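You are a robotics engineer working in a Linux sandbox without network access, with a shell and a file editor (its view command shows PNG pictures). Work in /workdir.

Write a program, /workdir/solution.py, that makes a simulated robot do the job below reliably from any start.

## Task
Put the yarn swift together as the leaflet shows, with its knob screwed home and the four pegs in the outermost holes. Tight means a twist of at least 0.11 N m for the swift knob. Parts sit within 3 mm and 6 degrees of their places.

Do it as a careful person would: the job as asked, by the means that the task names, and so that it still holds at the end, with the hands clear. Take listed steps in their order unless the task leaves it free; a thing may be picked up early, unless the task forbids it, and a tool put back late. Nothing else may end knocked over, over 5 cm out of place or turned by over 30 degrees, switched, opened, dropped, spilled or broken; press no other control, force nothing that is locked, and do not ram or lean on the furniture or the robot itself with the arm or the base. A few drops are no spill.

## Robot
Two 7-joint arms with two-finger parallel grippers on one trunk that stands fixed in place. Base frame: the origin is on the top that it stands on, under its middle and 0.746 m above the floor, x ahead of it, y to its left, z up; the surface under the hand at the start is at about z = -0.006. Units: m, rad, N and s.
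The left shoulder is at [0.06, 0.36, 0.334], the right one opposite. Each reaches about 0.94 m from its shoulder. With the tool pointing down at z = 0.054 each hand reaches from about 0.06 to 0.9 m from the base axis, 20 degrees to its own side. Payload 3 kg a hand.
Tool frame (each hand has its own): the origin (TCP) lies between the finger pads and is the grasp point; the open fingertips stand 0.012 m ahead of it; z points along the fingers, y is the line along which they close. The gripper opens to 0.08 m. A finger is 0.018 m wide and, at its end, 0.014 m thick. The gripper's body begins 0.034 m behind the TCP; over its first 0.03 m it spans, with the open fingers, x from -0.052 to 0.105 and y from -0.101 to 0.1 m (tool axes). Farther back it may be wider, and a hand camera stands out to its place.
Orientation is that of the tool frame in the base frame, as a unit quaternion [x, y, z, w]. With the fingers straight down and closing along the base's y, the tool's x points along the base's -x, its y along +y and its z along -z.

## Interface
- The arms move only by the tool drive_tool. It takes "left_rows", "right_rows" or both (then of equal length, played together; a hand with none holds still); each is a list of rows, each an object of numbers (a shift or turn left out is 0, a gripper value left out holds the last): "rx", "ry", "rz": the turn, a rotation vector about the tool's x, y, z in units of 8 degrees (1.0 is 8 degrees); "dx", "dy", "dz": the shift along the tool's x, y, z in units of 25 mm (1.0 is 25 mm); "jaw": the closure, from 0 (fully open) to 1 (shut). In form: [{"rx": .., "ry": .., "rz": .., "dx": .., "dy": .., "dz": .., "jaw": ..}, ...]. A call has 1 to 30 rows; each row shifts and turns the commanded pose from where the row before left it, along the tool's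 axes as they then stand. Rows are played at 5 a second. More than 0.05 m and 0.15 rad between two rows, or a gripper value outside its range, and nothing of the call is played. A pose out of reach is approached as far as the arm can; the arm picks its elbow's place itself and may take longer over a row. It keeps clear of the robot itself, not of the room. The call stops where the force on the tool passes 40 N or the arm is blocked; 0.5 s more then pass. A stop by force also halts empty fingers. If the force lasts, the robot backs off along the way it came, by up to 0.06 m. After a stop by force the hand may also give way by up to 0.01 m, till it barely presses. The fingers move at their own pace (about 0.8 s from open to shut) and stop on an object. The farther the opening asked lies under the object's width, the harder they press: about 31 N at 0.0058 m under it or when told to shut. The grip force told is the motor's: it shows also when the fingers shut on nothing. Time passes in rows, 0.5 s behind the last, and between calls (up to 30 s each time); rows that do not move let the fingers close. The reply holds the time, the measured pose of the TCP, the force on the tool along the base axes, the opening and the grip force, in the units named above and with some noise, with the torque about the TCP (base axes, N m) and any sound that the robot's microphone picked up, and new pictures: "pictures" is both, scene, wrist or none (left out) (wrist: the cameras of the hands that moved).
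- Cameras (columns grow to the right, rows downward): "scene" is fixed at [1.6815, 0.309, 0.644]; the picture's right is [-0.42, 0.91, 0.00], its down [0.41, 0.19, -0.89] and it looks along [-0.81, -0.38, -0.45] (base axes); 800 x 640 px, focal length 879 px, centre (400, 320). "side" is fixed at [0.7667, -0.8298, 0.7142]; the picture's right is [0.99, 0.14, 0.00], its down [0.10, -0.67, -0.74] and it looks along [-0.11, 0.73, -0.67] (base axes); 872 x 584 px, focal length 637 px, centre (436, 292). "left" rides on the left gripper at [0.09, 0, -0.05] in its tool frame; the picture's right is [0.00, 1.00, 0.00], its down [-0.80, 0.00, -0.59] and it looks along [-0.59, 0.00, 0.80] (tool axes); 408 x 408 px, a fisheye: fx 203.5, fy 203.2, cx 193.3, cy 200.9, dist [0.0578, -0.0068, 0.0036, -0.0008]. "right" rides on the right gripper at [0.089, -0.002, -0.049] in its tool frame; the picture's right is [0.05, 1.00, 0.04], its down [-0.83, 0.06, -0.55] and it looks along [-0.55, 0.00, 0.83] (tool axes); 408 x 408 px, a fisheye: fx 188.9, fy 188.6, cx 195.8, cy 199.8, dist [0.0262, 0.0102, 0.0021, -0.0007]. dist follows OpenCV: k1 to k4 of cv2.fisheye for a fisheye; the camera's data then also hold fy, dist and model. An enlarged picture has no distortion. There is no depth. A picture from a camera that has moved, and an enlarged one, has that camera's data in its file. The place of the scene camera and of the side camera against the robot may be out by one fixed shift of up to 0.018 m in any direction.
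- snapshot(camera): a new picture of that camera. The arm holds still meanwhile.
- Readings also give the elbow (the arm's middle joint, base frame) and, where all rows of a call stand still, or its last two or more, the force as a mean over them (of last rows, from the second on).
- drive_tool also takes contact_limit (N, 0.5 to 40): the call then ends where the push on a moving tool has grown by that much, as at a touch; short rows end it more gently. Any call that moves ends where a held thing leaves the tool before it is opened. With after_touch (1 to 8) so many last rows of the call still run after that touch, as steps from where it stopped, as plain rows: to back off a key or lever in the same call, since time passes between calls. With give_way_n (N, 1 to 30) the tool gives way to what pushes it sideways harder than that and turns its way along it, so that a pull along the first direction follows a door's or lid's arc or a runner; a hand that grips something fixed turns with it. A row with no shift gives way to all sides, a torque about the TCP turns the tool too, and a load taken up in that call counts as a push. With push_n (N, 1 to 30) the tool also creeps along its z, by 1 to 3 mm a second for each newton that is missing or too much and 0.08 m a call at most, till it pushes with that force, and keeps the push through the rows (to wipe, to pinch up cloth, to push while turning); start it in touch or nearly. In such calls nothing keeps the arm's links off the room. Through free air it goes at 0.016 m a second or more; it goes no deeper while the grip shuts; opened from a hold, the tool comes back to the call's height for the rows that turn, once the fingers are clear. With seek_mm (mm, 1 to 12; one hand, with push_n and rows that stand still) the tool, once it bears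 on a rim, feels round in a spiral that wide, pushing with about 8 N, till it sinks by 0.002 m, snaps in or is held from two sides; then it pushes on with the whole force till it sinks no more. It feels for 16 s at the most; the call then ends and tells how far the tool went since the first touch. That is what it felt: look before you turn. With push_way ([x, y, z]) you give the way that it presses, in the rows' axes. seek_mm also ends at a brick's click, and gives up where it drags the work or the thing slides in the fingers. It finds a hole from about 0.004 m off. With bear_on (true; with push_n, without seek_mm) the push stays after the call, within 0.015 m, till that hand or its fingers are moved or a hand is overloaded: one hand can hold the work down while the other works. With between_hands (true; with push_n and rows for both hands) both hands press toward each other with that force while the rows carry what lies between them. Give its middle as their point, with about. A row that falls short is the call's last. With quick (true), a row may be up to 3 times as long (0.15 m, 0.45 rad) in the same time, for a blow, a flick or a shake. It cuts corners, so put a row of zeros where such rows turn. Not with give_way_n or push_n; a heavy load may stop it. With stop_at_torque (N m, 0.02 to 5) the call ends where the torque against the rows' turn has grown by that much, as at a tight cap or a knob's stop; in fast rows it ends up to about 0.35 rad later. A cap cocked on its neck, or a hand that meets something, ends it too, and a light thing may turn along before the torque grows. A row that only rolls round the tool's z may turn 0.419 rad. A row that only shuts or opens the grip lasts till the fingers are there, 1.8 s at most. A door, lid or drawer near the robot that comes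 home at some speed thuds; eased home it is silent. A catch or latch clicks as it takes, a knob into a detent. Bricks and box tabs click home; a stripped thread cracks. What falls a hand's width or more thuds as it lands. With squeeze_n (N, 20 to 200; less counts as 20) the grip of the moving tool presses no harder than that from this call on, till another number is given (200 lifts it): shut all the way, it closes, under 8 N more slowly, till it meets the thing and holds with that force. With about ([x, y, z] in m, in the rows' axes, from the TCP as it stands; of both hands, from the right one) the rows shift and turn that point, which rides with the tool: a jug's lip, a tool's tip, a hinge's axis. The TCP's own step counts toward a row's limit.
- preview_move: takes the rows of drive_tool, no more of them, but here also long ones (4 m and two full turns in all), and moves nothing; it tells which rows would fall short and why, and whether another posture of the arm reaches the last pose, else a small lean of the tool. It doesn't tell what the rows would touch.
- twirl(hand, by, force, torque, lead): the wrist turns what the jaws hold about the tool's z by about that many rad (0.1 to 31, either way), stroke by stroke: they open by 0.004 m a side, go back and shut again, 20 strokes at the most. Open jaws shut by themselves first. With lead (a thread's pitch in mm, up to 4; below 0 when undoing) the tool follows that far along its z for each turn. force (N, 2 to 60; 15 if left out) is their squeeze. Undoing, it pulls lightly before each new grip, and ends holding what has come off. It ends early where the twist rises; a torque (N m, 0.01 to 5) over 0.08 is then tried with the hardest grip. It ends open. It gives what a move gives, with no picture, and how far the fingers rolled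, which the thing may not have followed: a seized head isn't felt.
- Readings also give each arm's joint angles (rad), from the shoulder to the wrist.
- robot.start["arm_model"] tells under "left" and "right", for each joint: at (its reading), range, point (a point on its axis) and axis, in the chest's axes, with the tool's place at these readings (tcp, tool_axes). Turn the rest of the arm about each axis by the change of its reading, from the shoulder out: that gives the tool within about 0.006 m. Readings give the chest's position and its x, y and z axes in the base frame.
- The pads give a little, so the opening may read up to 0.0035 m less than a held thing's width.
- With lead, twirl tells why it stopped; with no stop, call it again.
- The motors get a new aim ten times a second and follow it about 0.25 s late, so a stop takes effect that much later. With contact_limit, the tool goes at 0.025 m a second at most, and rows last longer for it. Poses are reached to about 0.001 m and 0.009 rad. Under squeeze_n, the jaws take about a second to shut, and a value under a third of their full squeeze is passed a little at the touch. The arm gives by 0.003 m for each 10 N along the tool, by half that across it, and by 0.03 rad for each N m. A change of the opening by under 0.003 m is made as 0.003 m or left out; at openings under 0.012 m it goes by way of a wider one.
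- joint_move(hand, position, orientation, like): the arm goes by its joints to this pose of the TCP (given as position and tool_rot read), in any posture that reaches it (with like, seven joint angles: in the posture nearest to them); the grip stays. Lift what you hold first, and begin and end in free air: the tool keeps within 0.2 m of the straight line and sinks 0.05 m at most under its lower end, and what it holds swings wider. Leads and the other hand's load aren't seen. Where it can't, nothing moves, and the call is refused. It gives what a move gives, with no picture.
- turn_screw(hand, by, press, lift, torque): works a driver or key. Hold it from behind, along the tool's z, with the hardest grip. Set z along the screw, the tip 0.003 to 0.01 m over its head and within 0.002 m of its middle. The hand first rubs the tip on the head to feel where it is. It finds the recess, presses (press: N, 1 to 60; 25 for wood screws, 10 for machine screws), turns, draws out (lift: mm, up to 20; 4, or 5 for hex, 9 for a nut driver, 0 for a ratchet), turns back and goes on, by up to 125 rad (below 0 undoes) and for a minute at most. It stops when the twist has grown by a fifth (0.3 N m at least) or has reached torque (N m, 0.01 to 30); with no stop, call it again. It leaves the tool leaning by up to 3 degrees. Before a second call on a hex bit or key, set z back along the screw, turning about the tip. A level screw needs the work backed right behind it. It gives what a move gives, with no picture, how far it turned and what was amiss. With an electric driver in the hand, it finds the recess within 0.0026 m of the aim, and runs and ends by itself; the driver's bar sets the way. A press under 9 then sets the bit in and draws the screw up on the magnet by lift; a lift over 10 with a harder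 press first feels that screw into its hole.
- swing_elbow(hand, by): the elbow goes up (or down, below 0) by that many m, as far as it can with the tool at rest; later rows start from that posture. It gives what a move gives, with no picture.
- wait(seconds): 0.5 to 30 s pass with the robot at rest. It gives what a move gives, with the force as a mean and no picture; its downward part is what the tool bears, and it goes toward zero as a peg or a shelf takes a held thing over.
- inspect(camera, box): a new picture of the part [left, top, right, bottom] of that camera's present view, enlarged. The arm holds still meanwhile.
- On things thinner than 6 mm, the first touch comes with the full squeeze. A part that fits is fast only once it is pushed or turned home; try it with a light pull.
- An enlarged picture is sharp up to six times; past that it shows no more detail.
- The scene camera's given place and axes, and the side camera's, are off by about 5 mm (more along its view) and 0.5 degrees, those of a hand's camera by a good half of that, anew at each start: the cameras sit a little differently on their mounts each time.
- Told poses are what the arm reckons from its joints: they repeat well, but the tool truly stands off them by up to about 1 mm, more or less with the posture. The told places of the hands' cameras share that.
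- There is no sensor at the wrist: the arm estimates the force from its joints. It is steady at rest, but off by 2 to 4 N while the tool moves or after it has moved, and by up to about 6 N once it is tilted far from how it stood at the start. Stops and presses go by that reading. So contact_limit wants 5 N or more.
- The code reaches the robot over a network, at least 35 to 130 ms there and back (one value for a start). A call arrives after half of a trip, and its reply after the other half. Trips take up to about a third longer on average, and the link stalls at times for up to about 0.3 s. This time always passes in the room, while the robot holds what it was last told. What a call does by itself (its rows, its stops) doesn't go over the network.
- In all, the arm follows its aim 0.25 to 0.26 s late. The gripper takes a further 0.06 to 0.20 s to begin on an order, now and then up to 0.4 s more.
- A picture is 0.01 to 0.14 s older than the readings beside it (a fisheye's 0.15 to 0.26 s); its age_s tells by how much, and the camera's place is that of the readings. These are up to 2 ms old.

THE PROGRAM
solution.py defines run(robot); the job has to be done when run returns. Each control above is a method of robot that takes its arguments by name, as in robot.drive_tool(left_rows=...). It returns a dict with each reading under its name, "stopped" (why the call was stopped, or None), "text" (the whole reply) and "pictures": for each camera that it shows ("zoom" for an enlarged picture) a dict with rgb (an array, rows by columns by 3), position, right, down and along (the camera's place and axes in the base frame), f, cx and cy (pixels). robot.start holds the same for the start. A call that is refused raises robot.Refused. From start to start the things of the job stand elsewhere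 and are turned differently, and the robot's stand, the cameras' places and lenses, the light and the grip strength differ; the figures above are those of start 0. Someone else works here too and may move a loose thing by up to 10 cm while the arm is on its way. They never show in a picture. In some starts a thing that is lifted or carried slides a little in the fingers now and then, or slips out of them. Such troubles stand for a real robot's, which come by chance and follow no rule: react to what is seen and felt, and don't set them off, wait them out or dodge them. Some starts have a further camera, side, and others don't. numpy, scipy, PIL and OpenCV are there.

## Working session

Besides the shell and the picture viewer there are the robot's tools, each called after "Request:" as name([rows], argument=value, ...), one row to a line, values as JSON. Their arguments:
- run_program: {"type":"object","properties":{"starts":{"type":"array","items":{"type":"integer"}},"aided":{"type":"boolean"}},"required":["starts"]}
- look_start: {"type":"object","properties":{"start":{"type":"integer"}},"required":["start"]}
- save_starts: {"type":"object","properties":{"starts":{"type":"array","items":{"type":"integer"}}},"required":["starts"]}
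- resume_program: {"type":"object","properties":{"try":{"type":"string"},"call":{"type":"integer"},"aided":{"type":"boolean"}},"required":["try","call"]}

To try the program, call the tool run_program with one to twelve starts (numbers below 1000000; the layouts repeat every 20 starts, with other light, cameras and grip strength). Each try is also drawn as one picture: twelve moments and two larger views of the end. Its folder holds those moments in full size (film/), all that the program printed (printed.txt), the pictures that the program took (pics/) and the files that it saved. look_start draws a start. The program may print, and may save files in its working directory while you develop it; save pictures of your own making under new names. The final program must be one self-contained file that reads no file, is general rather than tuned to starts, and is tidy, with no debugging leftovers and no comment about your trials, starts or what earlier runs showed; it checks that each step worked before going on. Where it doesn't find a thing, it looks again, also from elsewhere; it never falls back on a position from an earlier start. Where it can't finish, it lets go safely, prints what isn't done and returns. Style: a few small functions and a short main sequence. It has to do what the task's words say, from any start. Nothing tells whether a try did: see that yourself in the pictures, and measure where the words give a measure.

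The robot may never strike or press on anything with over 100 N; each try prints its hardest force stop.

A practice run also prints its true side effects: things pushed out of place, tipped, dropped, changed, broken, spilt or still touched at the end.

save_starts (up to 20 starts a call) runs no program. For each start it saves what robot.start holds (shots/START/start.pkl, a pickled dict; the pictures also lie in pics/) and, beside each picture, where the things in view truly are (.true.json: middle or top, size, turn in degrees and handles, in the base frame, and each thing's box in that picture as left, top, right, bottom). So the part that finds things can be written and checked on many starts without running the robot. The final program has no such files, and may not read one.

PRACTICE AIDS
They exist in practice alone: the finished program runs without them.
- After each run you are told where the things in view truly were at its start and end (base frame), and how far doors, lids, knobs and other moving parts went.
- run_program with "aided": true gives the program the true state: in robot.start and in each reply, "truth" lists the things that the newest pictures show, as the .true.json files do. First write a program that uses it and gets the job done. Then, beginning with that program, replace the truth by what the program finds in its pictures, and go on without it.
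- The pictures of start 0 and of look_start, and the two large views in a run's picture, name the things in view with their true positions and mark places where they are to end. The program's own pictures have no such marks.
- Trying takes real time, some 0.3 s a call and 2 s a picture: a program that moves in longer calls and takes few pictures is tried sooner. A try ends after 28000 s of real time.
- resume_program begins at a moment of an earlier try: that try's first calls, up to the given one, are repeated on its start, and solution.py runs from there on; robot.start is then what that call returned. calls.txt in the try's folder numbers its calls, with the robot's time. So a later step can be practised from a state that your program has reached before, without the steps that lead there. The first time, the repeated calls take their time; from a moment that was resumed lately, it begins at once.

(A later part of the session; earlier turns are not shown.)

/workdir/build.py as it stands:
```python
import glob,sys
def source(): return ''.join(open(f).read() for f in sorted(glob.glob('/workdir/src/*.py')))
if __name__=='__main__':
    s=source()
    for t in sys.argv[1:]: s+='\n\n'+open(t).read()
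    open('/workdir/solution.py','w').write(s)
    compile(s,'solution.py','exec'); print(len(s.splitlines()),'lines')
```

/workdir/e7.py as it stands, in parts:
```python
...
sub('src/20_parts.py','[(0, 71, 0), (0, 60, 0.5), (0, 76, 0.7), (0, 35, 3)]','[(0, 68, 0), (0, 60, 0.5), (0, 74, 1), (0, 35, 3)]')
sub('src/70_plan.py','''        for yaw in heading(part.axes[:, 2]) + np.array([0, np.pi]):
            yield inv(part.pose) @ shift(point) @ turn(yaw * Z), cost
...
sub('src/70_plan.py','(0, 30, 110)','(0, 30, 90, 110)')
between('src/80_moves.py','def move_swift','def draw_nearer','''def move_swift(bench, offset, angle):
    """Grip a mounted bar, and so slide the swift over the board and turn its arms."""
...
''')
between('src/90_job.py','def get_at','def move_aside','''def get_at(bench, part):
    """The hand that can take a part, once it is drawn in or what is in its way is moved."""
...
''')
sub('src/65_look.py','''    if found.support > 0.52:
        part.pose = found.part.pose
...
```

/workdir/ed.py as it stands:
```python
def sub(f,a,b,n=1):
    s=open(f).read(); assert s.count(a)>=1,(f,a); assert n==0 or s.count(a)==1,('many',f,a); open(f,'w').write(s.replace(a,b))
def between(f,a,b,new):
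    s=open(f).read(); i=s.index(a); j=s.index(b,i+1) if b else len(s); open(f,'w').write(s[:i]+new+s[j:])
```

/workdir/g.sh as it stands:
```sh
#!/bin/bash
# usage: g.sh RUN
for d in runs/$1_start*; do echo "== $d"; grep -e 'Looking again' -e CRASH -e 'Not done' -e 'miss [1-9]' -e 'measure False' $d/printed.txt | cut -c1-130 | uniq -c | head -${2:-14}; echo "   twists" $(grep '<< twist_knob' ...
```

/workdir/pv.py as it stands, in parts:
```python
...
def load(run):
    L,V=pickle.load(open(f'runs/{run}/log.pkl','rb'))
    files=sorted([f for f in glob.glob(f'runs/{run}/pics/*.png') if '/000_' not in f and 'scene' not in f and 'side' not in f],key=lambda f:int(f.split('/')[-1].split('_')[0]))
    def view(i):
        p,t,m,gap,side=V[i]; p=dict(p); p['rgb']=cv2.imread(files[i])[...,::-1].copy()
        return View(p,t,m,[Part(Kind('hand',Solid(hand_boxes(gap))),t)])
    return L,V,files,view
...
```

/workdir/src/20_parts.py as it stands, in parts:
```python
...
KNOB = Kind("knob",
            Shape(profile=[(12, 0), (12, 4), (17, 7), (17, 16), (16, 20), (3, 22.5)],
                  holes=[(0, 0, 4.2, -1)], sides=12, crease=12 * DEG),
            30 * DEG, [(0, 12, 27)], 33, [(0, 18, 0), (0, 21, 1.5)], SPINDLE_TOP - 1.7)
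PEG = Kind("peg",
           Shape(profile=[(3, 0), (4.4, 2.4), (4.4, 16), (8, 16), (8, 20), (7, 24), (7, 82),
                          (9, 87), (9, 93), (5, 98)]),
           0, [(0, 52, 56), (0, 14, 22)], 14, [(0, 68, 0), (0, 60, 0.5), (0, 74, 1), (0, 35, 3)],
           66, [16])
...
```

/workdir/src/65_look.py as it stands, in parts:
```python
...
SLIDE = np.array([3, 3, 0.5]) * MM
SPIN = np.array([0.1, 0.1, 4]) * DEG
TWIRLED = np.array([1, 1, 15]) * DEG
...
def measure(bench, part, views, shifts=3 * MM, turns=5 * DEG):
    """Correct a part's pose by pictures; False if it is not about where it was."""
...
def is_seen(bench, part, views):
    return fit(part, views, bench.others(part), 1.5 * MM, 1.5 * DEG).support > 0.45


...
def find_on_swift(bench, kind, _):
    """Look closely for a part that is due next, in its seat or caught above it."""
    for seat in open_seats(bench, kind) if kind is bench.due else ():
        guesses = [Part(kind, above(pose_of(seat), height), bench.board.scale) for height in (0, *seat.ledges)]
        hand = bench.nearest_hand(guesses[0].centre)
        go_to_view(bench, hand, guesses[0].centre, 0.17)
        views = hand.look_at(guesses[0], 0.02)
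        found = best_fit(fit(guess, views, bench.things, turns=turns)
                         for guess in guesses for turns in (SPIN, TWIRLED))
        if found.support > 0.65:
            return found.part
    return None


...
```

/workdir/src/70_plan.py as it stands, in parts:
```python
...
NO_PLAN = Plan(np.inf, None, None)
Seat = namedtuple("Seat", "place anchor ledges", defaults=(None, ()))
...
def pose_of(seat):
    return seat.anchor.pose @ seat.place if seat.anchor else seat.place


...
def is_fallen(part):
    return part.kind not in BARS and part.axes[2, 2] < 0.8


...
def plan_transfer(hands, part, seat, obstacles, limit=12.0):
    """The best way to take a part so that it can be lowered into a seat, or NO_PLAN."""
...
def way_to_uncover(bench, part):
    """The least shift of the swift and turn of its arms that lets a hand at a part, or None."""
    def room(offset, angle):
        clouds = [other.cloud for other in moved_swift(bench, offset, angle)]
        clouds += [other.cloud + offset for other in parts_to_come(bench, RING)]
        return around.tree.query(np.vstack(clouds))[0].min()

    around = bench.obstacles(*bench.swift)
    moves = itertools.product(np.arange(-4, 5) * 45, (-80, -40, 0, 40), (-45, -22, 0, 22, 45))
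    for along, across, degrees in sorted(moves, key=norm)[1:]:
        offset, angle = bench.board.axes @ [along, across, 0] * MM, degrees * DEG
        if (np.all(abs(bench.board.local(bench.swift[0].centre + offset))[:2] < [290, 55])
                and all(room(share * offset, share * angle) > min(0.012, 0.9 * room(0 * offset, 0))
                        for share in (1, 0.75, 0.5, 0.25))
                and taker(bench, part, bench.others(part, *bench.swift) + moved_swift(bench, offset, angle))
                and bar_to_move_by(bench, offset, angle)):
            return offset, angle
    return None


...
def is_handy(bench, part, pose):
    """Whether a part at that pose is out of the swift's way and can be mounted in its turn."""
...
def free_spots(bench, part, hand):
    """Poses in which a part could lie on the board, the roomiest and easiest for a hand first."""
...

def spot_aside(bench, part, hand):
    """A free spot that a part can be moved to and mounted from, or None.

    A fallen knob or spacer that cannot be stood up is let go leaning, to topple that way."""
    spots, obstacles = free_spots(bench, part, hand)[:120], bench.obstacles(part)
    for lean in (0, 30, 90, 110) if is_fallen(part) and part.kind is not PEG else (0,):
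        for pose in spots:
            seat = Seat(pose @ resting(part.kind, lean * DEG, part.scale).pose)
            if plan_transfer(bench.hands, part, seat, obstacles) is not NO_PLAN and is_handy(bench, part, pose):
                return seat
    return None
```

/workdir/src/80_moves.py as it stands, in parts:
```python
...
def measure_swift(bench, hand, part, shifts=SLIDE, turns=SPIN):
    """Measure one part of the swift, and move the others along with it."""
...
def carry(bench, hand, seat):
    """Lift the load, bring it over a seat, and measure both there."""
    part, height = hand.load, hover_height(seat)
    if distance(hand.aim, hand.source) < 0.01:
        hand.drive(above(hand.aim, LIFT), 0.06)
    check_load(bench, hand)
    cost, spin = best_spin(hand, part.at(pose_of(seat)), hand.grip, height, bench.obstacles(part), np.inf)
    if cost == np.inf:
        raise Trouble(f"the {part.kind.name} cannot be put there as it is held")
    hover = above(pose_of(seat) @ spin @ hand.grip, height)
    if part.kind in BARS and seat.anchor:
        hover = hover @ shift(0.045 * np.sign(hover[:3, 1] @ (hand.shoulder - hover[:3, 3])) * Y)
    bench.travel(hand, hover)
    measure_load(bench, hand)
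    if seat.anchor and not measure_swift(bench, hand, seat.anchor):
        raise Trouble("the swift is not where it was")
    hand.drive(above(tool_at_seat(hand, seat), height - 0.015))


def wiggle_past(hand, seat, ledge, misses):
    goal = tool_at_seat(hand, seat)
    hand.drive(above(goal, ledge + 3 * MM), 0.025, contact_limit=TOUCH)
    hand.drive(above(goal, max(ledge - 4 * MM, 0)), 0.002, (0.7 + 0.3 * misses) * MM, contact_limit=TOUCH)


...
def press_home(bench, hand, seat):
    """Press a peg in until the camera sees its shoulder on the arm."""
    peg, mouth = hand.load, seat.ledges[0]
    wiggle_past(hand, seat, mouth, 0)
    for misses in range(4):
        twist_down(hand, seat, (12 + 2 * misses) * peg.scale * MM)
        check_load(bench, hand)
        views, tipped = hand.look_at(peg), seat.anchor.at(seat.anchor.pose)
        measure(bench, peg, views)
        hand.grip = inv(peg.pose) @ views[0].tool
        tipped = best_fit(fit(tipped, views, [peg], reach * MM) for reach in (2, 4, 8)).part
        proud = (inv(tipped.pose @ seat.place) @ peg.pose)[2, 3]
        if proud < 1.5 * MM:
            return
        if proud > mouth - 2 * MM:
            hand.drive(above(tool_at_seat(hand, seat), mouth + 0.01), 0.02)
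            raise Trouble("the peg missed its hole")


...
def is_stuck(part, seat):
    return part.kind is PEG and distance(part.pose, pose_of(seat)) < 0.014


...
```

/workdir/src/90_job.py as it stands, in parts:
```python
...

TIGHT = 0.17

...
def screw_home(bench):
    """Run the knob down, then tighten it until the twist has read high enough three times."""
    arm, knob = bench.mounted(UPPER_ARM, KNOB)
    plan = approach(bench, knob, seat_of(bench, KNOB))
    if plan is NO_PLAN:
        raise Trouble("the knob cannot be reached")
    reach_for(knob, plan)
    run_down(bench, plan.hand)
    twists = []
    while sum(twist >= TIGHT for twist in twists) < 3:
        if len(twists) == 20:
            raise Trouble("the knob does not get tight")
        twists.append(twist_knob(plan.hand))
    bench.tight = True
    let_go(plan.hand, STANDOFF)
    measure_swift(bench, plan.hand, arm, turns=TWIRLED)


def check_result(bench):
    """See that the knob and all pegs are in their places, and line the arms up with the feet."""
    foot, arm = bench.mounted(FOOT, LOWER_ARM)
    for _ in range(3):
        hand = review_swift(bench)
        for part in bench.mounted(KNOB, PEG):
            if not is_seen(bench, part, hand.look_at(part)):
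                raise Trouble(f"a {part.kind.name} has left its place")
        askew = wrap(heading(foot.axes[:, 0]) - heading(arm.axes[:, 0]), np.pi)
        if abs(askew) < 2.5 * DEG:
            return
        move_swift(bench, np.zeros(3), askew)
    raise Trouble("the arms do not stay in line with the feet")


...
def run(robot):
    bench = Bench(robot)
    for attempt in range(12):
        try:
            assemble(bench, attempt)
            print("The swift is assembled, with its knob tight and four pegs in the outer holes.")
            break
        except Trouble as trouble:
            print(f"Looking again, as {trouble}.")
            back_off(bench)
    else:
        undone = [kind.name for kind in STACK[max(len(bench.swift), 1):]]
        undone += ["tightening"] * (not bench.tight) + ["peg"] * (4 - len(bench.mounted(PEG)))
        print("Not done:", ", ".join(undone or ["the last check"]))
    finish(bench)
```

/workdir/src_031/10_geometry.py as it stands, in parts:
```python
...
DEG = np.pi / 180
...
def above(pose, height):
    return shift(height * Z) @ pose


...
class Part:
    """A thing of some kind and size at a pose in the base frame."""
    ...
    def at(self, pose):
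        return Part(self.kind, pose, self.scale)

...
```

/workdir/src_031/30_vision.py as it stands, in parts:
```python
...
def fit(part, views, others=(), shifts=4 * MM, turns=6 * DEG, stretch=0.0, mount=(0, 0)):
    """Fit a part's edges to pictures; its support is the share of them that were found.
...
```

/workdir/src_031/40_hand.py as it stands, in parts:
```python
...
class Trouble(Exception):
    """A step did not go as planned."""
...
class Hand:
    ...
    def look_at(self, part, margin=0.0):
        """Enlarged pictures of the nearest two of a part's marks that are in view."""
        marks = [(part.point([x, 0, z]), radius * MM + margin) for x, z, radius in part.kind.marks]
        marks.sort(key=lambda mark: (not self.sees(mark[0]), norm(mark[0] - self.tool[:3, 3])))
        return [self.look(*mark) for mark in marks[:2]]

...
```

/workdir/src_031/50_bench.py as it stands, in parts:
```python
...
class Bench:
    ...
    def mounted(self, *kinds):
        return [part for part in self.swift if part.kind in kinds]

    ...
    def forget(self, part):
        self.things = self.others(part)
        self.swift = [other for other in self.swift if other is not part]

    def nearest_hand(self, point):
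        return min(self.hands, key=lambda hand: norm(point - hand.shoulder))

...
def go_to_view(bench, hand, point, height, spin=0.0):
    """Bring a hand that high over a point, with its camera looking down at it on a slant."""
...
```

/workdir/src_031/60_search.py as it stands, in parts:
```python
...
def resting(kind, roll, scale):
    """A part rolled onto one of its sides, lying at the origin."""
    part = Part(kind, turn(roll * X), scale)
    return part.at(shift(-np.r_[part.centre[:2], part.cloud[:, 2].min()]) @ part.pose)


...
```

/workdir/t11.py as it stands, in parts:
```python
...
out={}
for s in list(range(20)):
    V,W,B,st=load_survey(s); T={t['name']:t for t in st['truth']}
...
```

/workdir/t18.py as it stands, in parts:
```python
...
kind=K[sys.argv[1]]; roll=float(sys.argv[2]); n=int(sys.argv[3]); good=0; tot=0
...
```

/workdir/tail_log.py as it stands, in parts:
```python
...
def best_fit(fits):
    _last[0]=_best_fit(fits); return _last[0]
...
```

```bash
cd /workdir && n=$(grep -n 'the held thing left' runs/036_start127/printed.txt | head -1 | cut -d: -f1); sed -n "$((n-10)),\$p" runs/036_start127/printed.txt | grep -v -e '^>>' -e TRUTH -e ' jump ' | cut -c1-190 | head -120
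```

```text
  #89 measure True 0.90 peg [724.3 195.1   3.3] tilt [ 0.1 -0.3] yaw 53.1 d [-0.23 -0.68  1.11] r [ 0.27  0.07 -0.  ]
<< approach left 0.9 [ 0.  0. 68.] pitch 0 cpu 0.5
  t943.4 gap 27.0 -> 25.9 grip 0.1 F [0.6 0.3 0.4] 
  t944.3 drive left True [725. 194. 121.] d [ 0.26 -0.23  0.83] r [ 0.16 -0.08  0.07] F [0.3 0.9 0.4] gap 25.9  
  t947.1 drive left True [725. 194.  71.] d [ 0.33 -0.05  0.03] r [0.21 0.02 0.07] F [0.2 0.7 0.5] gap 25.9  
  #90 measure True 0.97 peg [724.3 195.1   4.5] tilt [ 0.2 -0.3] yaw 53.1 d [-0.46  0.83  1.73] r [0.3  0.23 0.  ]
  t949.7 gap 0.0 -> 13.9 grip 42.0 F [0.1 0.7 0.6] 
  t952.4 drive left True [725. 194. 181.] d [-0.02  0.37 -0.18] r [ 0.25 -0.01  0.07] F [-0.3  0.3 -0.5] gap 13.9  
Looking again, as a move was stopped: stopped (left hand): the held thing left the tool; the commanded pose is now the measured one.
  t957.5 gap 12.0 -> 12.0 grip 0.0 F [ 0.4  2.  -0.5] 
  t960.1 drive left True [710.  24. 297.] d [-0.2  0.3  0.4] r [0. 0. 0.] F [-1.3  0.5 -0.4] gap 12.0  
  t966.3 gap 80.0 -> 79.7 grip 0.1 F [ 0.4 -0.5 -0.6] 
  t983.0 gap 80.0 -> 79.9 grip 0.0 F [0.3 1.5 0.9] 
<< locate_board 0.97 board [ 641.8 -105.4    2.2] tilt [0. 0.] yaw 53.2 cpu 0.5
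  seen True upper arm 0.91
  seen True peg 0.86
  seen True peg 0.87
  seen True peg 0.84
<< search 0.35 peg [521.7  23.9   6.6] tilt [-14.6  -6.9] yaw 54.2 | 0.34 peg [737.8 236.4   2.3] tilt [-1.9  0.7] yaw 53.2 cpu 3.3
<< find_on_swift None cpu 0.2
<< search 0.72 peg [721.7 -36.3  10.8] tilt [ 17.1 -54.7] yaw 17.3 | 0.62 peg [ 682.9 -158.9  -10.9] tilt [6.4 0.1] yaw 53.3 cpu 6.8
<< search 0.89 peg [722.4 -35.1   9.9] tilt [ 17.3 -54.6] yaw 17.5 | 0.41 peg [ 692.2 -162.1    1.8] tilt [-0.3 -0.7] yaw -0.0 cpu 4.0
<< find_fallen peg [722.4 -35.1   9.9] tilt [ 17.3 -54.6] yaw 17.5 cpu 12.7
<< approach NO_PLAN cpu 0.1
<< transfer False peg [722.4 -35.1  10. ] tilt [ 17.3 -54.6] yaw 17.5 off [ 37.4  48.3 -58.4] cpu 0.1
  #91 measure True 0.97 lower arm [611.2 -87.1  66.5] tilt [0.1 0.1] yaw -131.6 d [-0.2   0.56  0.25] r [-0.18  0.1  -0.04]
<< approach left 2.7 [-90.   0.  16.] pitch 15 cpu 0.6
  t1038.5 gap 43.1 -> 43.0 grip 0.0 F [0.7 0.6 0.6] 
  t1039.3 drive left True [671. -20. 132.] d [ 0.04 -0.07  0.77] r [0.12 0.06 0.32] F [0.3 0.3 1.2] gap 43.0  
  t1042.2 drive left True [671. -20.  82.] d [-0.45 -0.18  0.37] r [0.11 0.05 0.22] F [0.2 0.9 0.7] gap 43.0  
  t1043.2 gap 0.0 -> 29.5 grip 42.2 F [0.1 0.3 0.4] 
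  t1051.3 gap 41.5 -> 41.5 grip 0.1 F [ 0.9 -0.5  0.9] 
  t1053.3 drive left True [644. -56. 192.] d [-0.02  0.27  0.28] r [ 0.01 -0.15  0.05] F [ 0.5  0.3 -0.3] gap 41.5  
  #92 measure True 0.88 lower arm [ 586.7 -120.3   66.4] tilt [0.1 0.1] yaw -131.4 d [ 2.48  2.77 -0.15] r [ 0.02 -0.    0.2 ]
Looking again, as no hand can bring the peg to its place.
  t1083.3 gap 80.0 -> 79.7 grip 0.1 F [-0.2  2.2  0.5] 
<< locate_board 0.97 board [ 641.7 -105.3    2.2] tilt [0. 0.] yaw 53.2 cpu 0.5
  seen True upper arm 0.94
  seen True peg 0.82
  seen True peg 0.9
  seen True peg 0.89
  seen True peg 0.82
<< approach NO_PLAN cpu 0.2
<< transfer False peg [722.4 -35.1  10. ] tilt [ 17.3 -54.6] yaw 17.5 off [ -3.5  45.5 -58.1] cpu 0.2
  #93 measure True 0.96 lower arm [ 585.  -121.6   66.6] tilt [ 0.3 -0.1] yaw -131.6 d [-1.69 -1.33  0.2 ] r [ 0.13  0.18 -0.21]
<< approach left 2.7 [-90.   0.  16.] pitch 15 cpu 0.6
  t1105.1 gap 43.1 -> 42.7 grip 0.0 F [-0.7  1.4  1.2] 
  t1105.9 drive left True [645. -54. 132.] d [-0.06 -0.12  0.02] r [-0.   -0.   -0.05] F [0.6 0.3 0.9] gap 42.7  
  t1108.7 drive left True [645. -54.  82.] d [-0.5   0.14 -0.28] r [ 0.1   0.04 -0.07] F [0.6 1.5 1.2] gap 42.7  
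  t1110.5 gap 0.0 -> 29.5 grip 41.8 F [-0.1  0.7  0.6] 
  t1118.6 gap 41.5 -> 41.5 grip 0.0 F [0.1 1.6 1.3] 
  t1120.6 drive left True [618. -90. 192.] d [0.25 0.37 0.09] r [ 0.22 -0.05 -0.15] F [-1.   0.6  1.1] gap 41.5  
  #94 measure True 0.91 lower arm [ 560.8 -154.8   66. ] tilt [ 0.2 -0.1] yaw -131.3 d [ 2.86  2.85 -0.59] r [ 0.05 -0.03  0.29]
<< spot_aside [ 609. -377.   10.] cpu 2.2
  #95 measure True 0.91 peg [722.  -34.8  10. ] tilt [ 17.4 -54.6] yaw 17.6 d [-0.39  0.3  -0.01] r [0.32 0.1  0.1 ]
<< approach right 2.5 [ 0.  8. 68.] pitch 89 cpu 0.5
  t1137.4 gap 27.0 -> 26.9 grip 0.1 F [ 0.9 -0.5  1. ] 
  t1139.0 drive right True [ 743. -100.   69.] d [-0.42  0.11  0.01] r [-0.03  0.11 -0.13] F [2.1 0.1 0.3] gap 26.9  
  t1141.7 drive right True [ 743. -100.   19.] d [-0.02 -0.39  0.01] r [-0.03  0.11 -0.13] F [0.6 0.3 1. ] gap 26.9  
  #96 measure True 0.83 peg [722.1 -35.   10.4] tilt [ 17.3 -54.6] yaw 17.6 d [ 0.17 -0.17 -0.1 ] r [-0.26 -0.08 -0.07]
  t1144.5 gap 0.0 -> 13.0 grip 42.2 F [0.6 0.4 1. ] 
  t1147.1 drive right True [ 743. -100.  129.] d [0.22 0.71 0.15] r [ 0.01  0.12 -0.13] F [0.5 0.4 0.2] gap 13.0  
  #97 measure True 0.89 peg [ 608.9 -377.3   44.8] tilt [-52.6 -22.7] yaw -66.7 d [ 0.03 -0.27 -0.14] r [-0.11  0.26 -0.02]
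  t1154.8 drive right True [ 546. -404.   39.] d [-0.07 -0.04  0.65] r [-0.03 -0.16  0.22] F [0.1 1.1 1.3] gap 13.0  
  t1157.3 drive right True [ 546. -404.   19.] d [ 0.23 -0.24  0.25] r [-0.01 -0.27  0.22] F [-0.5  0.   2.1] gap 13.0  
  t1159.6 gap 25.0 -> 25.0 grip 0.0 F [-0.6  0.   1.6] 
  t1161.3 drive right True [ 546. -404.   89.] d [-0.18 -0.24 -0.49] r [ 0.04 -0.3   0.11] F [0.8 0.4 0.3] gap 25.0  
  #98 measure True 0.89 peg [ 609.2 -377.1   10.1] tilt [-52.7 -22.6] yaw -66.8 d [ 0.36  0.29 -0.2 ] r [ 0.24 -0.56 -0.04]
<< transfer True peg [ 609.2 -377.1   10.1] tilt [-52.7 -22.6] yaw -66.8 off [ 0.1  0.4 -0.6] cpu 1.3
  #99 measure True 0.93 peg [ 608.9 -377.3    9.3] tilt [-52.7 -22.5] yaw -66.9 d [-0.25 -0.19 -0.8 ] r [-0.45  1.04 -0.08]
<< approach right 2.7 [ 0.  8. 68.] pitch 60 cpu 0.6
  t1169.8 gap 27.0 -> 27.8 grip 0.0 F [-0.3  0.6  1.6] 
  t1170.7 drive right True [ 546. -404.   70.] d [-0.27  0.18  0.12] r [-0.05 -0.01  0.22] F [-0.2 -0.1  0.1] gap 27.8  
  t1173.3 drive right True [ 546. -404.   20.] d [0.23 0.18 0.02] r [0.06 0.01 0.25] F [-0.6 -0.3  1.2] gap 27.8  
  #100 measure True 0.93 peg [ 608.8 -377.3    9.6] tilt [-52.7 -22.5] yaw -66.9 d [-0.16  0.01 -0.12] r [ 0.06 -0.14 -0.04]
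  t1175.9 gap 0.0 -> 12.7 grip 42.1 F [-0.5 -0.4  1.2] 
  t1178.5 drive right True [ 546. -404.  130.] d [-0.25 -0.04 -0.11] r [-0.11  0.    0.23] F [-0.6 -0.6 -0.6] gap 12.7  
  #101 measure True 0.94 peg [657.7 -39.6 119.1] tilt [ 1.6 -1.4] yaw -131.3 d [-2.33  2.07  0.14] r [ 1.31  1.38 -0.  ]
  #102 measure True 0.94 lower arm [ 559.9 -154.6   66. ] tilt [ 0.2 -0.1] yaw -131.0 d [-0.94  0.24  0.03] r [ 0.01 -0.    0.31]
  t1192.2 drive right True [666. -47. 172.] d [ 0.16 -0.    0.21] r [ 0.25 -0.05 -0.01] F [0.7 1.2 1.1] gap 12.7  
  ledge 16 miss 0
  t1193.7 drive right True [666. -47. 155.] d [-0.14  0.4   0.01] r [ 0.25 -0.05 -0.01] F [1.1 2.6 1.7] gap 12.7  
  t1197.9 drive right True [666. -47. 148.] d [0.26 0.2  0.21] r [ 0.21 -0.03  0.14] F [1.5 2.  1.6] gap 12.7  
  t1215.9 press True d [0.29 1.35 3.36] r [-0.03 -0.2  -0.24] F [2.2 4.1 8.9] 
  t1217.7 drive right True [666. -47. 136.] d [ 0.26 -0.   -0.07] r [-0.17  0.17 -0.17] F [2.2 2.3 1.9] gap 13.0  
  #103 measure True 0.90 peg [657.9 -40.9  67.9] tilt [ 0.9 -0.1] yaw -131.3 d [-0.63  0.24  0.14] r [ 0.08  0.43 -0.  ]
<< press_home 0.88 lower arm [ 559.8 -154.8   66.5] tilt [0.  0.5] yaw -131.2 off [ 0.  -1.2  0.4] cpu 0.3
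  t1220.3 gap 25.0 -> 25.0 grip 0.0 F [1.7 1.9 1.6] 
  t1222.0 drive right True [666. -48. 206.] d [ 0.04  0.12 -0.05] r [-0.07  0.23 -0.02] F [ 0.5  0.7 -0.8] gap 25.0  
  #104 measure True 0.95 lower arm [ 559.2 -154.    65.8] tilt [ 0.3 -0.1] yaw -131.2 d [-0.72  0.55 -0.16] r [ 0.03  0.06 -0.22]
  #105 measure True 0.97 peg [658.7 -41.7  68.6] tilt [ 0.1 -0.1] yaw -131.3 d [ 0.86 -0.73  0.69] r [-0.03 -0.82 -0.  ]
<< transfer True peg [658.7 -41.7  68.6] tilt [ 0.1 -0.1] yaw -131.3 off [0.2 0.8 1. ] cpu 2.3
  t1231.5 gap 80.0 -> 79.7 grip 0.0 F [-0.3  0.5  1.7] 
  #106 measure True 0.94 lower arm [ 560.5 -154.4   65.8] tilt [ 0.3 -0.1] yaw -131.4 d [ 1.27 -0.42 -0.  ] r [ 0.   -0.   -0.14]
  seen True knob 0.86
  seen True peg 0.9
  seen True peg 0.84
  seen True peg 0.79
  seen True peg 0.94
  #107 measure True 0.90 lower arm [ 559.4 -155.4   66.5] tilt [ 0.1 -0.1] yaw -131.6 d [-1.08 -0.95  0.63] r [-0.05 -0.23 -0.28]
<< approach left 2.8 [50.  0. 16.] pitch 15 cpu 0.5
  t1243.7 gap 43.1 -> 41.5 grip 0.0 F [1.3 0.2 1.4] 
  t1244.5 drive left True [ 526. -193.  132.] d [0.02 0.01 0.42] r [-0.06  0.2   0.26] F [1.1 0.2 0.4] gap 41.5  
  t1247.3 drive left True [ 526. -193.   82.] d [ 0.19 -0.16  0.22] r [-0.06  0.2   0.26] F [0.3 1.2 1. ] gap 41.5  
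  t1248.7 gap 0.0 -> 29.5 grip 41.9 F [0.2 0.9 1.6] 
  t1256.4 gap 41.5 -> 41.5 grip 0.0 F [ 0.2 -0.2  0.2] 
  t1258.4 drive left True [ 524. -191.  192.] d [ 0.39  0.83 -0.11] r [0.05 0.17 0.09] F [ 0.3  0.1 -0.1] gap 41.5  
  #108 measure True 0.94 lower arm [ 560.4 -154.2   66.4] tilt [ 0.1 -0.1] yaw -134.2 d [ 1.2   1.28 -0.05] r [ 0.   -0.    0.47]
  #109 measure True 0.93 lower arm [ 560.5 -154.1   66. ] tilt [ 0.1 -0.1] yaw -134.2 d [ 0.05  0.03 -0.39] r [0.04 0.01 0.  ]
  seen True knob 0.91
  seen True peg 0.89
  seen True peg 0.86
  seen False peg 0.21
Looking again, as a peg has left its place.
  t1293.3 gap 80.0 -> 79.7 grip 0.0 F [ 0.5 -0.1  0.3] 
<< locate_board 0.97 board [ 641.7 -105.5    2.2] tilt [0. 0.] yaw 53.2 cpu 0.5
  seen True upper arm 0.88
  seen True peg 0.92
  seen True peg 0.91
  seen True peg 0.24
```

View /workdir/runs/036_start127/film.png

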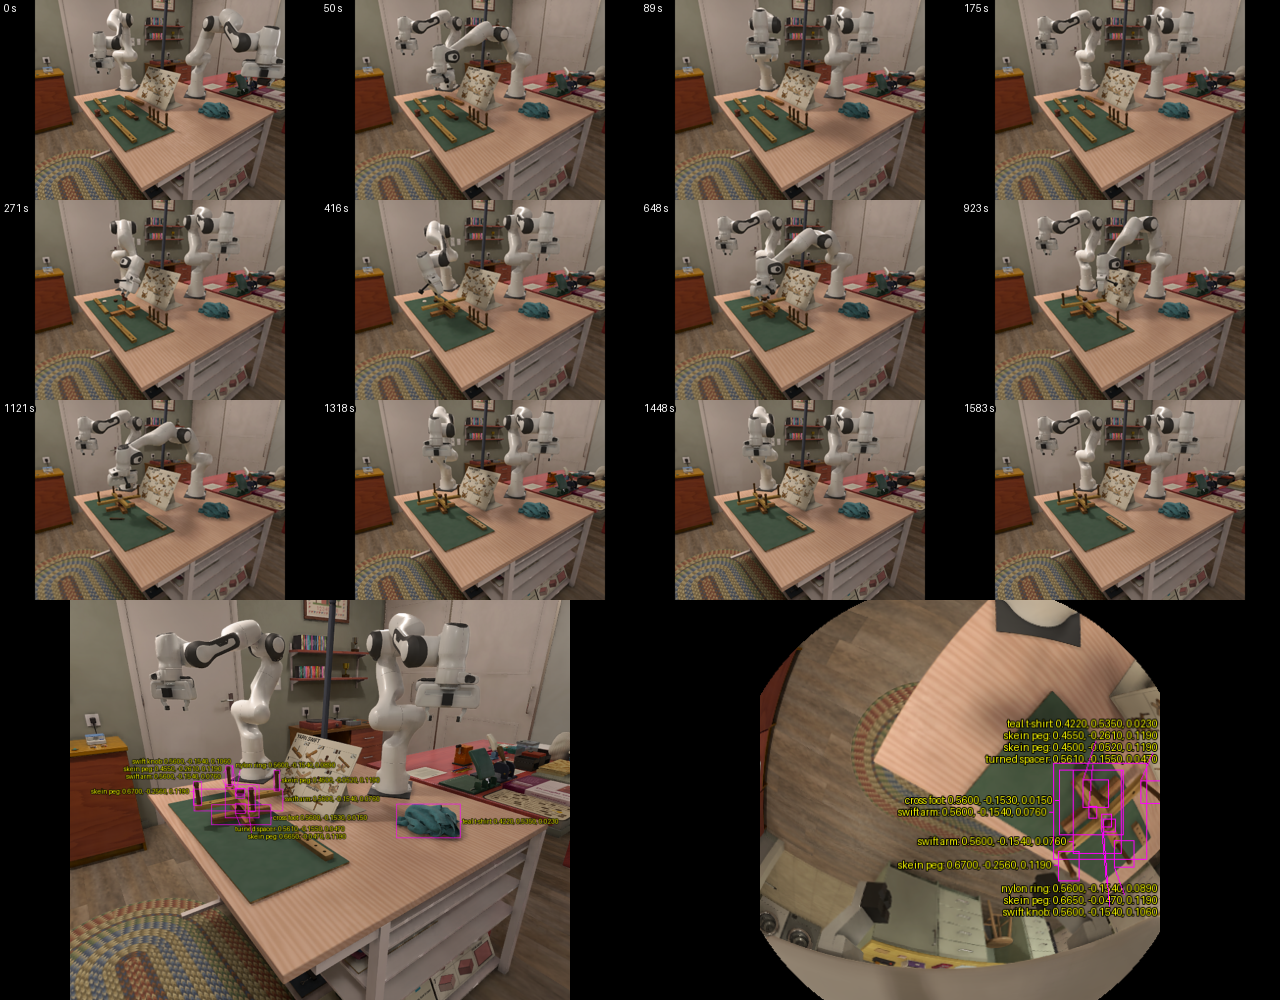

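```bash
cd /workdir && for d in runs/028_start* runs/031_start* runs/027_start*; do echo $d $(grep -m1 'gap 0.0' $d/printed.txt | sed 's/.*grip \([0-9.]*\).*/\1/') : $(grep '<< twist_knob' $d/printed.txt | cut -d' ' -f3); done; n=$(grep -n '>> twist_knob' runs/031_start124/printed.txt | head -1 | cut -d: -f1); sed -n "$((n-8)),$((n+28))p" runs/031_start124/printed.txt | cut -c1-200
```

```text
runs/028_start100 21.9 : 0.09 0.1 0.05 0.13 0.19 0.26 0.31
runs/028_start101 33.9 : 0.09 0.1 0.17 0.21 0.11 0.68
runs/028_start103 38.6 : 0.13 0.13 0.2 0.23 0.48
runs/028_start105 44.1 : 0.11 0.13 0.16 0.17 0.5 0.46 0.33
runs/028_start108 37.5 : 0.16 0.2 0.16 0.43 0.45
runs/028_start109 22.1 : 0.1 0.13 0.15 0.17 0.21 0.55 0.5
runs/028_start110 36.0 : 0.11 0.12 0.13 0.18 0.19 0.63
runs/028_start114 22.6 : 0.12 0.14 0.2 0.19 0.42
runs/028_start115 23.8 : 0.12 0.14 0.16 0.2 0.23 0.19
runs/028_start116 22.1 : 0.11 0.11 0.18 0.2 0.43
runs/028_start118 37.2 :
runs/028_start119 35.4 : 0.11 0.2 0.15 0.21 0.66
runs/031_start118 36.6 : 0.11 0.16 0.17 0.17 0.38
runs/031_start121 24.6 : 0.09 0.14 0.16 0.19 0.19 0.4
runs/031_start122 40.1 : 0.09 0.03 0.19 0.46 0.47
runs/031_start123 20.6 : 0.11 0.14 0.19 0.2 0.48
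runs/031_start124 38.0 : 0.22 0.19 0.05 -0.1 0.25
runs/031_start126 21.6 : 0.06 0.08 0.04 0.16 0.12 0.19 0.32 0.23
runs/031_start127 42.1 : 0.11 0.14 0.16 0.18 0.41 0.43
runs/031_start131 19.7 : 0.07 0.15 0.14 0.19 0.33 0.36
runs/031_start132 39.0 :
runs/031_start133 28.7 : 0.06 0.1 0.18 0.2 0.16 0.5
runs/031_start137 40.0 : 0.13 0.09 0.18 0.19 0.36
runs/031_start138 28.9 : 0.06 0.14 0.12 0.21 0.2 0.54
runs/027_start111 start yaw 48.7 z 0.1076 gap 0.0479 Mz [0.1, 0.09, 0.08] F [-1.3, 0.2, 0.4] | swift knob -27.0 | spindle foot 56.0 :
  #65 measure True 0.86 knob [628.5 -66.6  90.6] tilt [-0.   0.2] yaw 72.2 d [-0.26  0.17 -1.74] r [ 0.08  0.09 -4.41]
  t626.7 drive left True [628. -67. 108.] d [-0.33  0.22 -0.31] r [-0.35 -0.13  0.25] F [1.4 0.7 1. ] gap 49.1  
  t692.4 twirl False rolled None strokes None None
  #66 measure True 0.83 knob [628.  -66.7  89.3] tilt [0.1 0.1] yaw 73.5 d [-0.43 -0.07 -1.32] r [0.09 0.07 1.27]
  t696.3 drive left True [628. -67. 107.] d [-0.01 -0.19 -0.1 ] r [-0.25 -0.21  0.01] F [1.  0.8 2. ] gap 48.8  
  t752.7 twirl True rolled None strokes None None
  #67 measure True 0.87 knob [627.8 -66.8  87.8] tilt [0.  0.1] yaw 65.7 d [-0.24 -0.12 -1.49] r [-0.02 -0.02 -7.73]
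  t757.6 drive left True [628. -67. 105.] d [-0.17  0.13 -0.1 ] r [-0.1  -0.16  0.03] F [0.9 0.2 3.3] gap 47.8  
>> twist_knob
  t759.2 gap 0.0 -> 31.5 grip 38.5 F [1.8 1.2 2.6] 
  t763.9 gap 43.5 -> 43.6 grip 0.0 F [1.6 1.  2.3] 
  t764.7 drive left True [627. -67. 105.] d [ 0.3  0.  -0.2] r [-0.  0.  0.] F [1.6 1.2 1.7] gap 43.6  
<< twist_knob 0.22 cpu 0.0
>> twist_knob
  t765.8 gap 0.0 -> 31.5 grip 37.5 F [2.7 1.5 1.9] 
  t770.6 gap 43.5 -> 43.4 grip 0.1 F [2.3 0.4 2.7] 
  t771.4 drive left True [627. -67. 105.] d [0.2 0.1 0.5] r [ 0.  0. -0.] F [2.2 0.9 2.2] gap 43.4  
<< twist_knob 0.19 cpu 0.0
>> twist_knob
  t772.3 gap 0.0 -> 31.3 grip 38.1 F [2.7 1.  2.6] 
  t777.0 gap 43.2 -> 43.2 grip 0.1 F [0.9 0.5 2.3] 
  t777.8 drive left True [627. -67. 105.] d [ 0.2  0.  -0.5] r [-0.16 -0.   -0.  ] F [1.4 1.2 2.1] gap 43.2  
<< twist_knob 0.05 cpu 0.0
>> twist_knob
  t778.9 gap 0.0 -> 31.2 grip 38.2 F [1.6 0.9 2. ] 
  t783.6 gap 43.2 -> 43.2 grip 0.1 F [1.2 1.  2.7] 
  t784.4 drive left True [628. -67. 105.] d [ 0.  -0.2  0.1] r [ 0. -0.  0.] F [1.5 1.4 2.1] gap 43.2  
<< twist_knob -0.1 cpu 0.0
>> twist_knob
  t785.3 gap 0.0 -> 31.1 grip 38.1 F [1.7 1.2 2.1] 
  t790.4 gap 42.9 -> 42.9 grip 0.0 F [0.5 0.5 1.3] 
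  t791.2 drive left True [627. -67. 105.] d [ 0.  -0.1 -1.5] r [ 0.08 -0.09 -0.89] F [1.2 0.8 2.4] gap 42.9  
<< twist_knob 0.25 cpu 0.0
  t792.1 gap 54.9 -> 54.9 grip 0.1 F [1.3 0.7 2.4] 
  t793.6 drive left True [627. -67. 175.] d [ 0.3  0.1 -1.5] r [ 0.08 -0.09 -0.89] F [1.2 0.3 0. ] gap 54.9  
  #68 measure True 0.95 upper arm [626.5 -67.6  60.5] tilt [0.3 0.2] yaw 148.7 d [-0.63  0.5   0.01] r [-0.08  0.08 -0.62]
>> transfer peg
```

```bash
cd /workdir && cat > e8.py <<'EOF'
from ed import *
sub('src/90_job.py','TIGHT = 0.17','TIGHT = 0.2')
sub('src/90_job.py','until the twist has read high enough three times','until the last four twists average high enough')
sub('src/90_job.py','while sum(twist >= TIGHT for twist in twists) < 3:','while sum(twists[-4:]) < 4 * TIGHT:')
sub('src/90_job.py','''    """See that the knob and all pegs are in their places, and line the arms up with the feet."""
''','''    """See that all pegs are still in their places, and line the arms up with the feet."""
''')
sub('src/90_job.py','''        for part in bench.mounted(KNOB, PEG):
            if not is_seen(bench, part, hand.look_at(part)):
                raise Trouble(f"a {part.kind.name} has left its place")
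''','''        for peg in bench.mounted(PEG):
            if not measure(bench, peg, hand.look_at(peg), SLIDE, SPIN):
                bench.forget(peg)
                raise Trouble("a peg has left its place")
''')
sub('src/90_job.py','range(12)','range(20)')
sub('src/65_look.py','''        views = hand.look_at(guesses[0], 0.02)
        found = best_fit(fit(guess, views, bench.things, turns=turns)
                         for guess in guesses for turns in (SPIN, TWIRLED))
''','''        measure_swift(bench, hand, seat.anchor)
        guesses = [Part(kind, above(pose_of(seat), height), bench.board.scale) for height in (0, *seat.ledges)]
        views = hand.look_at(guesses[0], 0.02)
        found = best_fit(fit(guess, views, bench.things, turns=turns)
                         for guess in guesses for turns in (SPIN, TWIRLED))
''')
sub('src/65_look.py','''        guesses = [Part(kind, above(pose_of(seat), height), bench.board.scale) for height in (0, *seat.ledges)]
        hand = bench.nearest_hand(guesses[0].centre)
        go_to_view(bench, hand, guesses[0].centre, 0.17)
''','''        centre = Part(kind, pose_of(seat)).centre
        hand = bench.nearest_hand(centre)
        go_to_view(bench, hand, centre, 0.17)
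''')
sub('src/80_moves.py','''    wiggle_past(hand, seat, mouth, 0)
    for misses''','''    if not is_stuck(peg, seat):
        wiggle_past(hand, seat, mouth, 0)
    for misses''')
sub('src/70_plan.py','min(0.012, 0.9 * room(0 * offset, 0))','min(0.012, 0.5 * room(0 * offset, 0))')
between('src/70_plan.py','def spot_aside',None,'''def spot_aside(bench, part, hand):
    """A free spot that a part can be moved to and mounted from, or None.

    A fallen knob or spacer that cannot be stood up is let go leaning, to topple upright,
    or else is laid so that this can be done next.
    """
    def leaning(pose, degrees):
        return pose @ resting(part.kind, degrees * DEG, part.scale).pose

    def can_move(thing, pose):
        return plan_transfer(bench.hands, thing, Seat(pose), obstacles) is not NO_PLAN

    spots, obstacles = free_spots(bench, part, hand)[:90], bench.obstacles(part)
    for lean in (0, 30, 90, 110) if is_fallen(part) and part.kind is not PEG else (0,):
        for pose in spots:
            if (can_move(part, leaning(pose, lean)) and is_handy(bench, part, pose)
                    and (lean < 90 or can_move(part.at(leaning(pose, 90)), leaning(pose, 30)))):
                return Seat(leaning(pose, lean))
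    return None
''')
EOF
python e8.py && (nohup sh -c 'python t18.py knob 90 3 0 3 5 7 11 > o1.txt 2>&1; python t18.py knob 170 2 0 3 5 7 > o2.txt 2>&1; python t18.py ring 0 4 7 9 > o3.txt 2>&1' >/dev/null 2>&1 &) ; python build.py tail_log.py tail_dev.py; grep -n -B1 -A3 'spacer slipped' runs/031_start132/printed.txt | cut -c1-150; awk '$2>245 && $2<275' runs/031_start132/calls.txt | head -30
```

```text
1942 lines
244-  t360.4 drive right False [ 492. -389.  155.] d [ -0.05  -0.34 -12.28] r [-0.07  0.12  0.03] F [ 0.6 -1.6 -2.5] gap 0.0 stopped in row 9 (right h
245:Looking again, as the spacer slipped out of the fingers.
246-  t362.4 gap 12.0 -> 12.1 grip 0.0 F [ 0.8 -1.6 -2.3] 
247-  t365.0 drive right True [ 492. -390.  253.] d [-0.1  0.2  0. ] r [-0. -0.  0.] F [-2.1 -1.  -2.8] gap 12.1  
248-TRUTH cross foot [0.612, -0.122, 0.016] -41.0 0
197 246.3 s drive_tool
198 248.8 s drive_tool
199 249.9 s joint_move
200 255.7 s joint_move
201 256.6 s joint_move
202 257.6 s wait
203 257.7 s inspect
204 257.8 s inspect
205 258.0 s inspect
206 258.1 s inspect
207 259.2 s drive_tool
208 260.6 s drive_tool
209 264.7 s drive_tool
210 265.8 s wait
211 265.9 s inspect
212 265.9 s inspect
213 267.0 s drive_tool
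214 271.2 s drive_tool
215 272.2 s wait
216 272.3 s inspect
217 272.4 s inspect
218 274.9 s drive_tool
```

```bash
cd /workdir && python - <<'EOF'
import pickle
s=pickle.load(open('shots/0/start.pkl','rb'))
open('tail_res.py','w').write(f'''_MODEL={s['arm_model']!r}
_run2=run
def run(robot):
    st=robot.start; print('has model','arm_model' in st, list(st.get('pictures',{{}})))
    r=robot.wait(seconds=0.5)
    for k in r:
        if k!='pictures': st[k]=r[k]
    st.setdefault('arm_model',_MODEL)
    st['pictures']={{c:robot.snapshot(camera=c)['pictures'][c] for c in ('left','right')}}
    for c in ('left','right'): robot.drive_tool(**{{c+'_rows':[{{'jaw':0}}]}})
    _run2(robot)
''')
EOF
python build.py tail_log.py tail_dev.py tail_res.py; awk '$2>355 && $2<370' runs/031_start132/calls.txt | head -30
```

```text
1955 lines
296 355.7 s drive_tool
297 356.8 s wait
298 356.8 s inspect
299 358.1 s drive_tool
300 360.4 s drive_tool
301 361.5 s wait
302 362.4 s drive_tool
303 365.0 s drive_tool
304 366.1 s wait
305 366.1 s snapshot
306 368.2 s joint_move
307 369.6 s drive_tool
```

Request:
resume_program(try="031_start132", call=304, aided=true)

```text
start 132: the program ran to its end; ended at 1372 s after 677 calls; force stops 0; side effects: none; picture: runs/037_start132/film.png
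truly, at the start (base frame, m): cross foot middle [0.412, -0.13, 0.014], turned -176.0 degrees; turned spacer middle [0.407, -0.374, 0.023], turned 135.0 degrees; swift arm middle [0.562, -0.369, 0.013], turned -129.0 degrees; swift arm middle [0.858, -0.03, 0.013], turned -124.0 degrees; nylon ring middle [0.622, -0.407, 0.005], turned 77.0 degrees; skein peg middle [0.68, 0.071, 0.053], turned -142.0 degrees; skein peg middle [0.708, 0.103, 0.053], turned 49.0 degrees; skein peg middle [0.736, 0.135, 0.053], turned -114.0 degrees; skein peg middle [0.742, 0.176, 0.051], turned -174.0 degrees; swift knob middle [0.755, -0.037, 0.015], turned 55.0 degrees; spindle foot middle [0.612, -0.122, 0.052], turned 49.0 degrees; green project board middle [0.637, -0.144, 0.009], turned 49.0 degrees
truly, at the end (base frame, m): cross foot middle [0.609, -0.119, 0.016], turned -49.0 degrees; turned spacer middle [0.609, -0.118, 0.046], turned 131.0 degrees; swift arm middle [0.609, -0.118, 0.074], turned -141.0 degrees; swift arm middle [0.609, -0.118, 0.074], turned -51.0 degrees; nylon ring middle [0.609, -0.118, 0.086], turned 131.0 degrees; skein peg middle [0.698, -0.229, 0.114], turned -135.0 degrees; skein peg middle [0.519, -0.007, 0.114], turned -81.0 degrees; skein peg middle [0.72, -0.029, 0.114], turned -145.0 degrees; skein peg middle [0.498, -0.207, 0.114], turned -169.0 degrees; swift knob middle [0.609, -0.119, 0.102], turned -64.0 degrees; teal t-shirt middle [0.466, 0.511, 0.025], its own corners (two of the hem, then the upper outer ends) [[0.501, 0.456, -0.002], [0.537, 0.541, -0.002], [0.532, 0.581, -0.002], [0.445, 0.42, -0.002]], the middle of its top edge [0.405, 0.593, -0.001], 20% lying open
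```

```bash
cd /workdir; ./g.sh 037; grep -e '<< approach' -e '<< transfer' -e '<< spot' -e 'Looking' -e 'find_on_swift' -e 'assembled' -e 'has model' runs/037_start132/printed.txt | grep -v '^>>' | cut -c1-170 | head -50; cat o1.txt o2.txt o3.txt
```

```text
== runs/037_start132
      1 Looking again, as the lower arm slipped out of the fingers.
      1   #14 measure False 0.00 spindle foot [ 612.4 -121.7    3.8] tilt [ 0.1 -0.1] yaw 48.9 d [0. 0. 0.] r [ 0. -0.  0.]
      1 Looking again, as the swift is not where it was.
      1   #16 measure False 0.00 spindle foot [ 612.4 -121.7    3.8] tilt [ 0.1 -0.1] yaw 48.9 d [0. 0. 0.] r [ 0. -0.  0.]
      1 Looking again, as the swift is not where it was.
   twists 0.09 0.17 0.16 0.18 0.54
has model True []
<< approach right 2.9 [ 0.  0. 41.] pitch 15 cpu 1.2
<< transfer True spacer [ 612.4 -121.8   26.6] tilt [ 0.  -0.2] yaw 49.0 off [-0.  -0.1 -0.1] cpu 2.6
<< approach right 1.8 [48.  0. 15.] pitch 15 cpu 0.6
Looking again, as the lower arm slipped out of the fingers.
<< approach right 2.0 [48. -0. 15.] pitch 0 cpu 0.6
Looking again, as the swift is not where it was.
<< approach right 0.0 [47.  0. 15.] pitch 0 cpu 0.0
Looking again, as the swift is not where it was.
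<< approach right 0.0 [48.  0. 16.] pitch 2 cpu 0.0
<< transfer True lower arm [ 613.5 -121.9   65.4] tilt [-0.2 -0.1] yaw -131.2 off [-0.6 -0.6  0.6] cpu 1.4
<< approach right 2.5 [-48.   0.  15.] pitch 15 cpu 0.5
<< transfer True upper arm [ 613.5 -121.6   65.4] tilt [-0.2 -0.2] yaw 138.4 off [ 0.2  0.1 -0.2] cpu 2.4
<< approach right 3.4 [ 0.  0. 14.] pitch 0 cpu 0.7
<< transfer True ring [ 613.4 -121.3   82.3] tilt [ 0.1 -0.1] yaw 109.0 off [ 0.2 -0.1  0.4] cpu 1.7
<< approach right 2.3 [ 0.  0. 17.] pitch 0 cpu 0.5
<< transfer True knob [ 610.2 -119.    97.1] tilt [-0.  -0.2] yaw 67.3 off [-1.1  0.3 -1.7] cpu 1.5
<< approach left 1.5 [ 0.  0. 17.] pitch 0 cpu 0.6
<< approach left 1.4 [ 0.  0. 65.] pitch 0 cpu 0.8
<< transfer True peg [ 497.2 -206.9   65.2] tilt [-0.1 -0. ] yaw 53.7 off [ 0.2  0.3 -0.6] cpu 2.2
<< approach right 1.3 [ 0.  0. 65.] pitch 0 cpu 0.6
<< transfer True peg [ 697.4 -229.6   66.3] tilt [ 0.1 -0.4] yaw 53.4 off [ 0.3 -1.  -1.2] cpu 1.9
<< approach left 1.3 [ 0.  0. 65.] pitch 0 cpu 1.0
<< transfer True peg [520.1  -6.5  65.3] tilt [0.2 0.2] yaw -82.0 off [-0.1  0.2  0.1] cpu 2.4
<< approach left 0.9 [ 0.  0. 65.] pitch 0 cpu 0.8
<< transfer True peg [719.9 -29.4  65.2] tilt [0.1 0.1] yaw 23.2 off [ 0.2  0.4 -0.8] cpu 2.3
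The swift is assembled, with its knob tight and four pegs in the outer holes.
0 True [ 66. -38.] [68. -4.] MV[-90.  -0.] 22|>KN r3.8 p105 L90|>KN r1.2 p75 L30|topple|kn r1.6 44 
0 True [-80. -93.] [-78. -59.] MV[90.  0.] 0|>KN r2.3 p120 L90|>KN r2.7 p75 L30|topple|kn r1.3 45 
0 True [ 100. -177.] [ 102. -143.] >KN r3.0 p90 L90|>KN r1.7 p75 L30|topple|kn r1.3 34 
3 True [50. 67.] [ 52. 101.] MV[-45. -40.] 22|>KN r4.0 p135 L90|>KN r4.8 p60 L30|topple|kn r1.9 52 
3 None [ 162. -109.] [164. -75.]  37 ([(86, 'spindle foot'), (87, 'lower arm')], True, True)
3 True [  80. -115.] [ 82. -81.] MV[0. 0.] -22|>KN r4.2 p120 L90|>KN r2.1 p90 L30|topple|kn r1.6 46 
5 True [118. -42.] [119.  -8.] MV[-45.  -0.] -45|>KN l2.7 p90 L90|>KN l1.6 p75 L30|topple|kn l1.1 57 
5 True [121. -49.] [123. -15.] MV[-45.  -0.] 22|>KN r2.1 p90 L90|>KN r3.0 p75 L30|topple|kn r1.4 48 
5 True [-61.  57.] [-60.  92.] MV[ 45. -80.] 0|>KN r2.2 p75 L30|topple|kn r1.4 23 
7 True [137.  -6.] [140.  28.] MV[-45.   0.] -45|>KN r2.3 p75 L90|>KN r1.9 p75 L30|topple|kn r1.4 43 
7 None [142.  32.] [145.  66.]  19 ([(19, 'spindle foot'), (29, 'peg rack')], False, True)
7 True [-47. -39.] [-45.  -6.] MV[135.  -0.] 22|>KN l4.3 p45 L30|topple|kn l1.1 19 
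11 True [-99. 188.] [ 101. -155.] MV[0. 0.] -22|>KN r1.5 p105 L90|>KN r2.5 p75 L30|topple|kn r1.3 31 
11 True [66. 81.] [-64. -48.] MV[90.  0.] 0|>KN r1.2 p75 L30|topple|kn r1.3 17 
11 True [ 38. 109.] [-36. -75.] MV[90.  0.] -22|>KN r1.7 p105 L90|>KN r3.1 p45 L30|topple|kn r1.3 46 
13 of 15
0 True [-80. -93.] [-78. -59.] MV[45.  0.] -22|>KN r1.3 p170 L110|topple|>KN r2.8 p75 L30|topple|kn r1.3 55 
0 None [ 100. -177.] [ 102. -143.]  59 ([(82, 'upper arm'), (87, 'cross foot')], True, True)
3 None [50. 67.] [ 52. 101.] MV[-45. -40.] 22 99 ([(55, 'lower arm'), (59, 'cross foot')], True, True)
3 None [ 162. -109.] [164. -75.]  60 ([(86, 'spindle foot'), (90, 'lower arm')], True, True)
5 True [118. -42.] [119.  -8.] MV[-45.  -0.] 22|>KN r2.6 p170 L110|topple|>KN r1.5 p90 L30|topple|kn r1.4 72 
5 True [121. -49.] [123. -15.] MV[-45.  -0.] 22|>KN r2.1 p170 L110|topple|>KN r3.2 p75 L30|topple|kn r1.4 102 
7 None [137.  -6.] [140.  28.] MV[-45.   0.] -22 55 ([(56, 'lower arm'), (56, 'spindle foot')], True, True)
7 None [142.  32.] [145.  66.] MV[  0. -80.] 22 77 ([(29, 'peg rack'), (48, 'lower arm')], True, True)
3 of 8
7 None [-110.  -40.] [-108.   -6.]  13 ([(6, 'spindle foot'), (60, 'lower arm')], False, True)
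9 None [-57. -67.] [-55. -33.]  9 ([(22, 'cross foot'), (32, 'spindle foot')], False, True)
6 of 8
```

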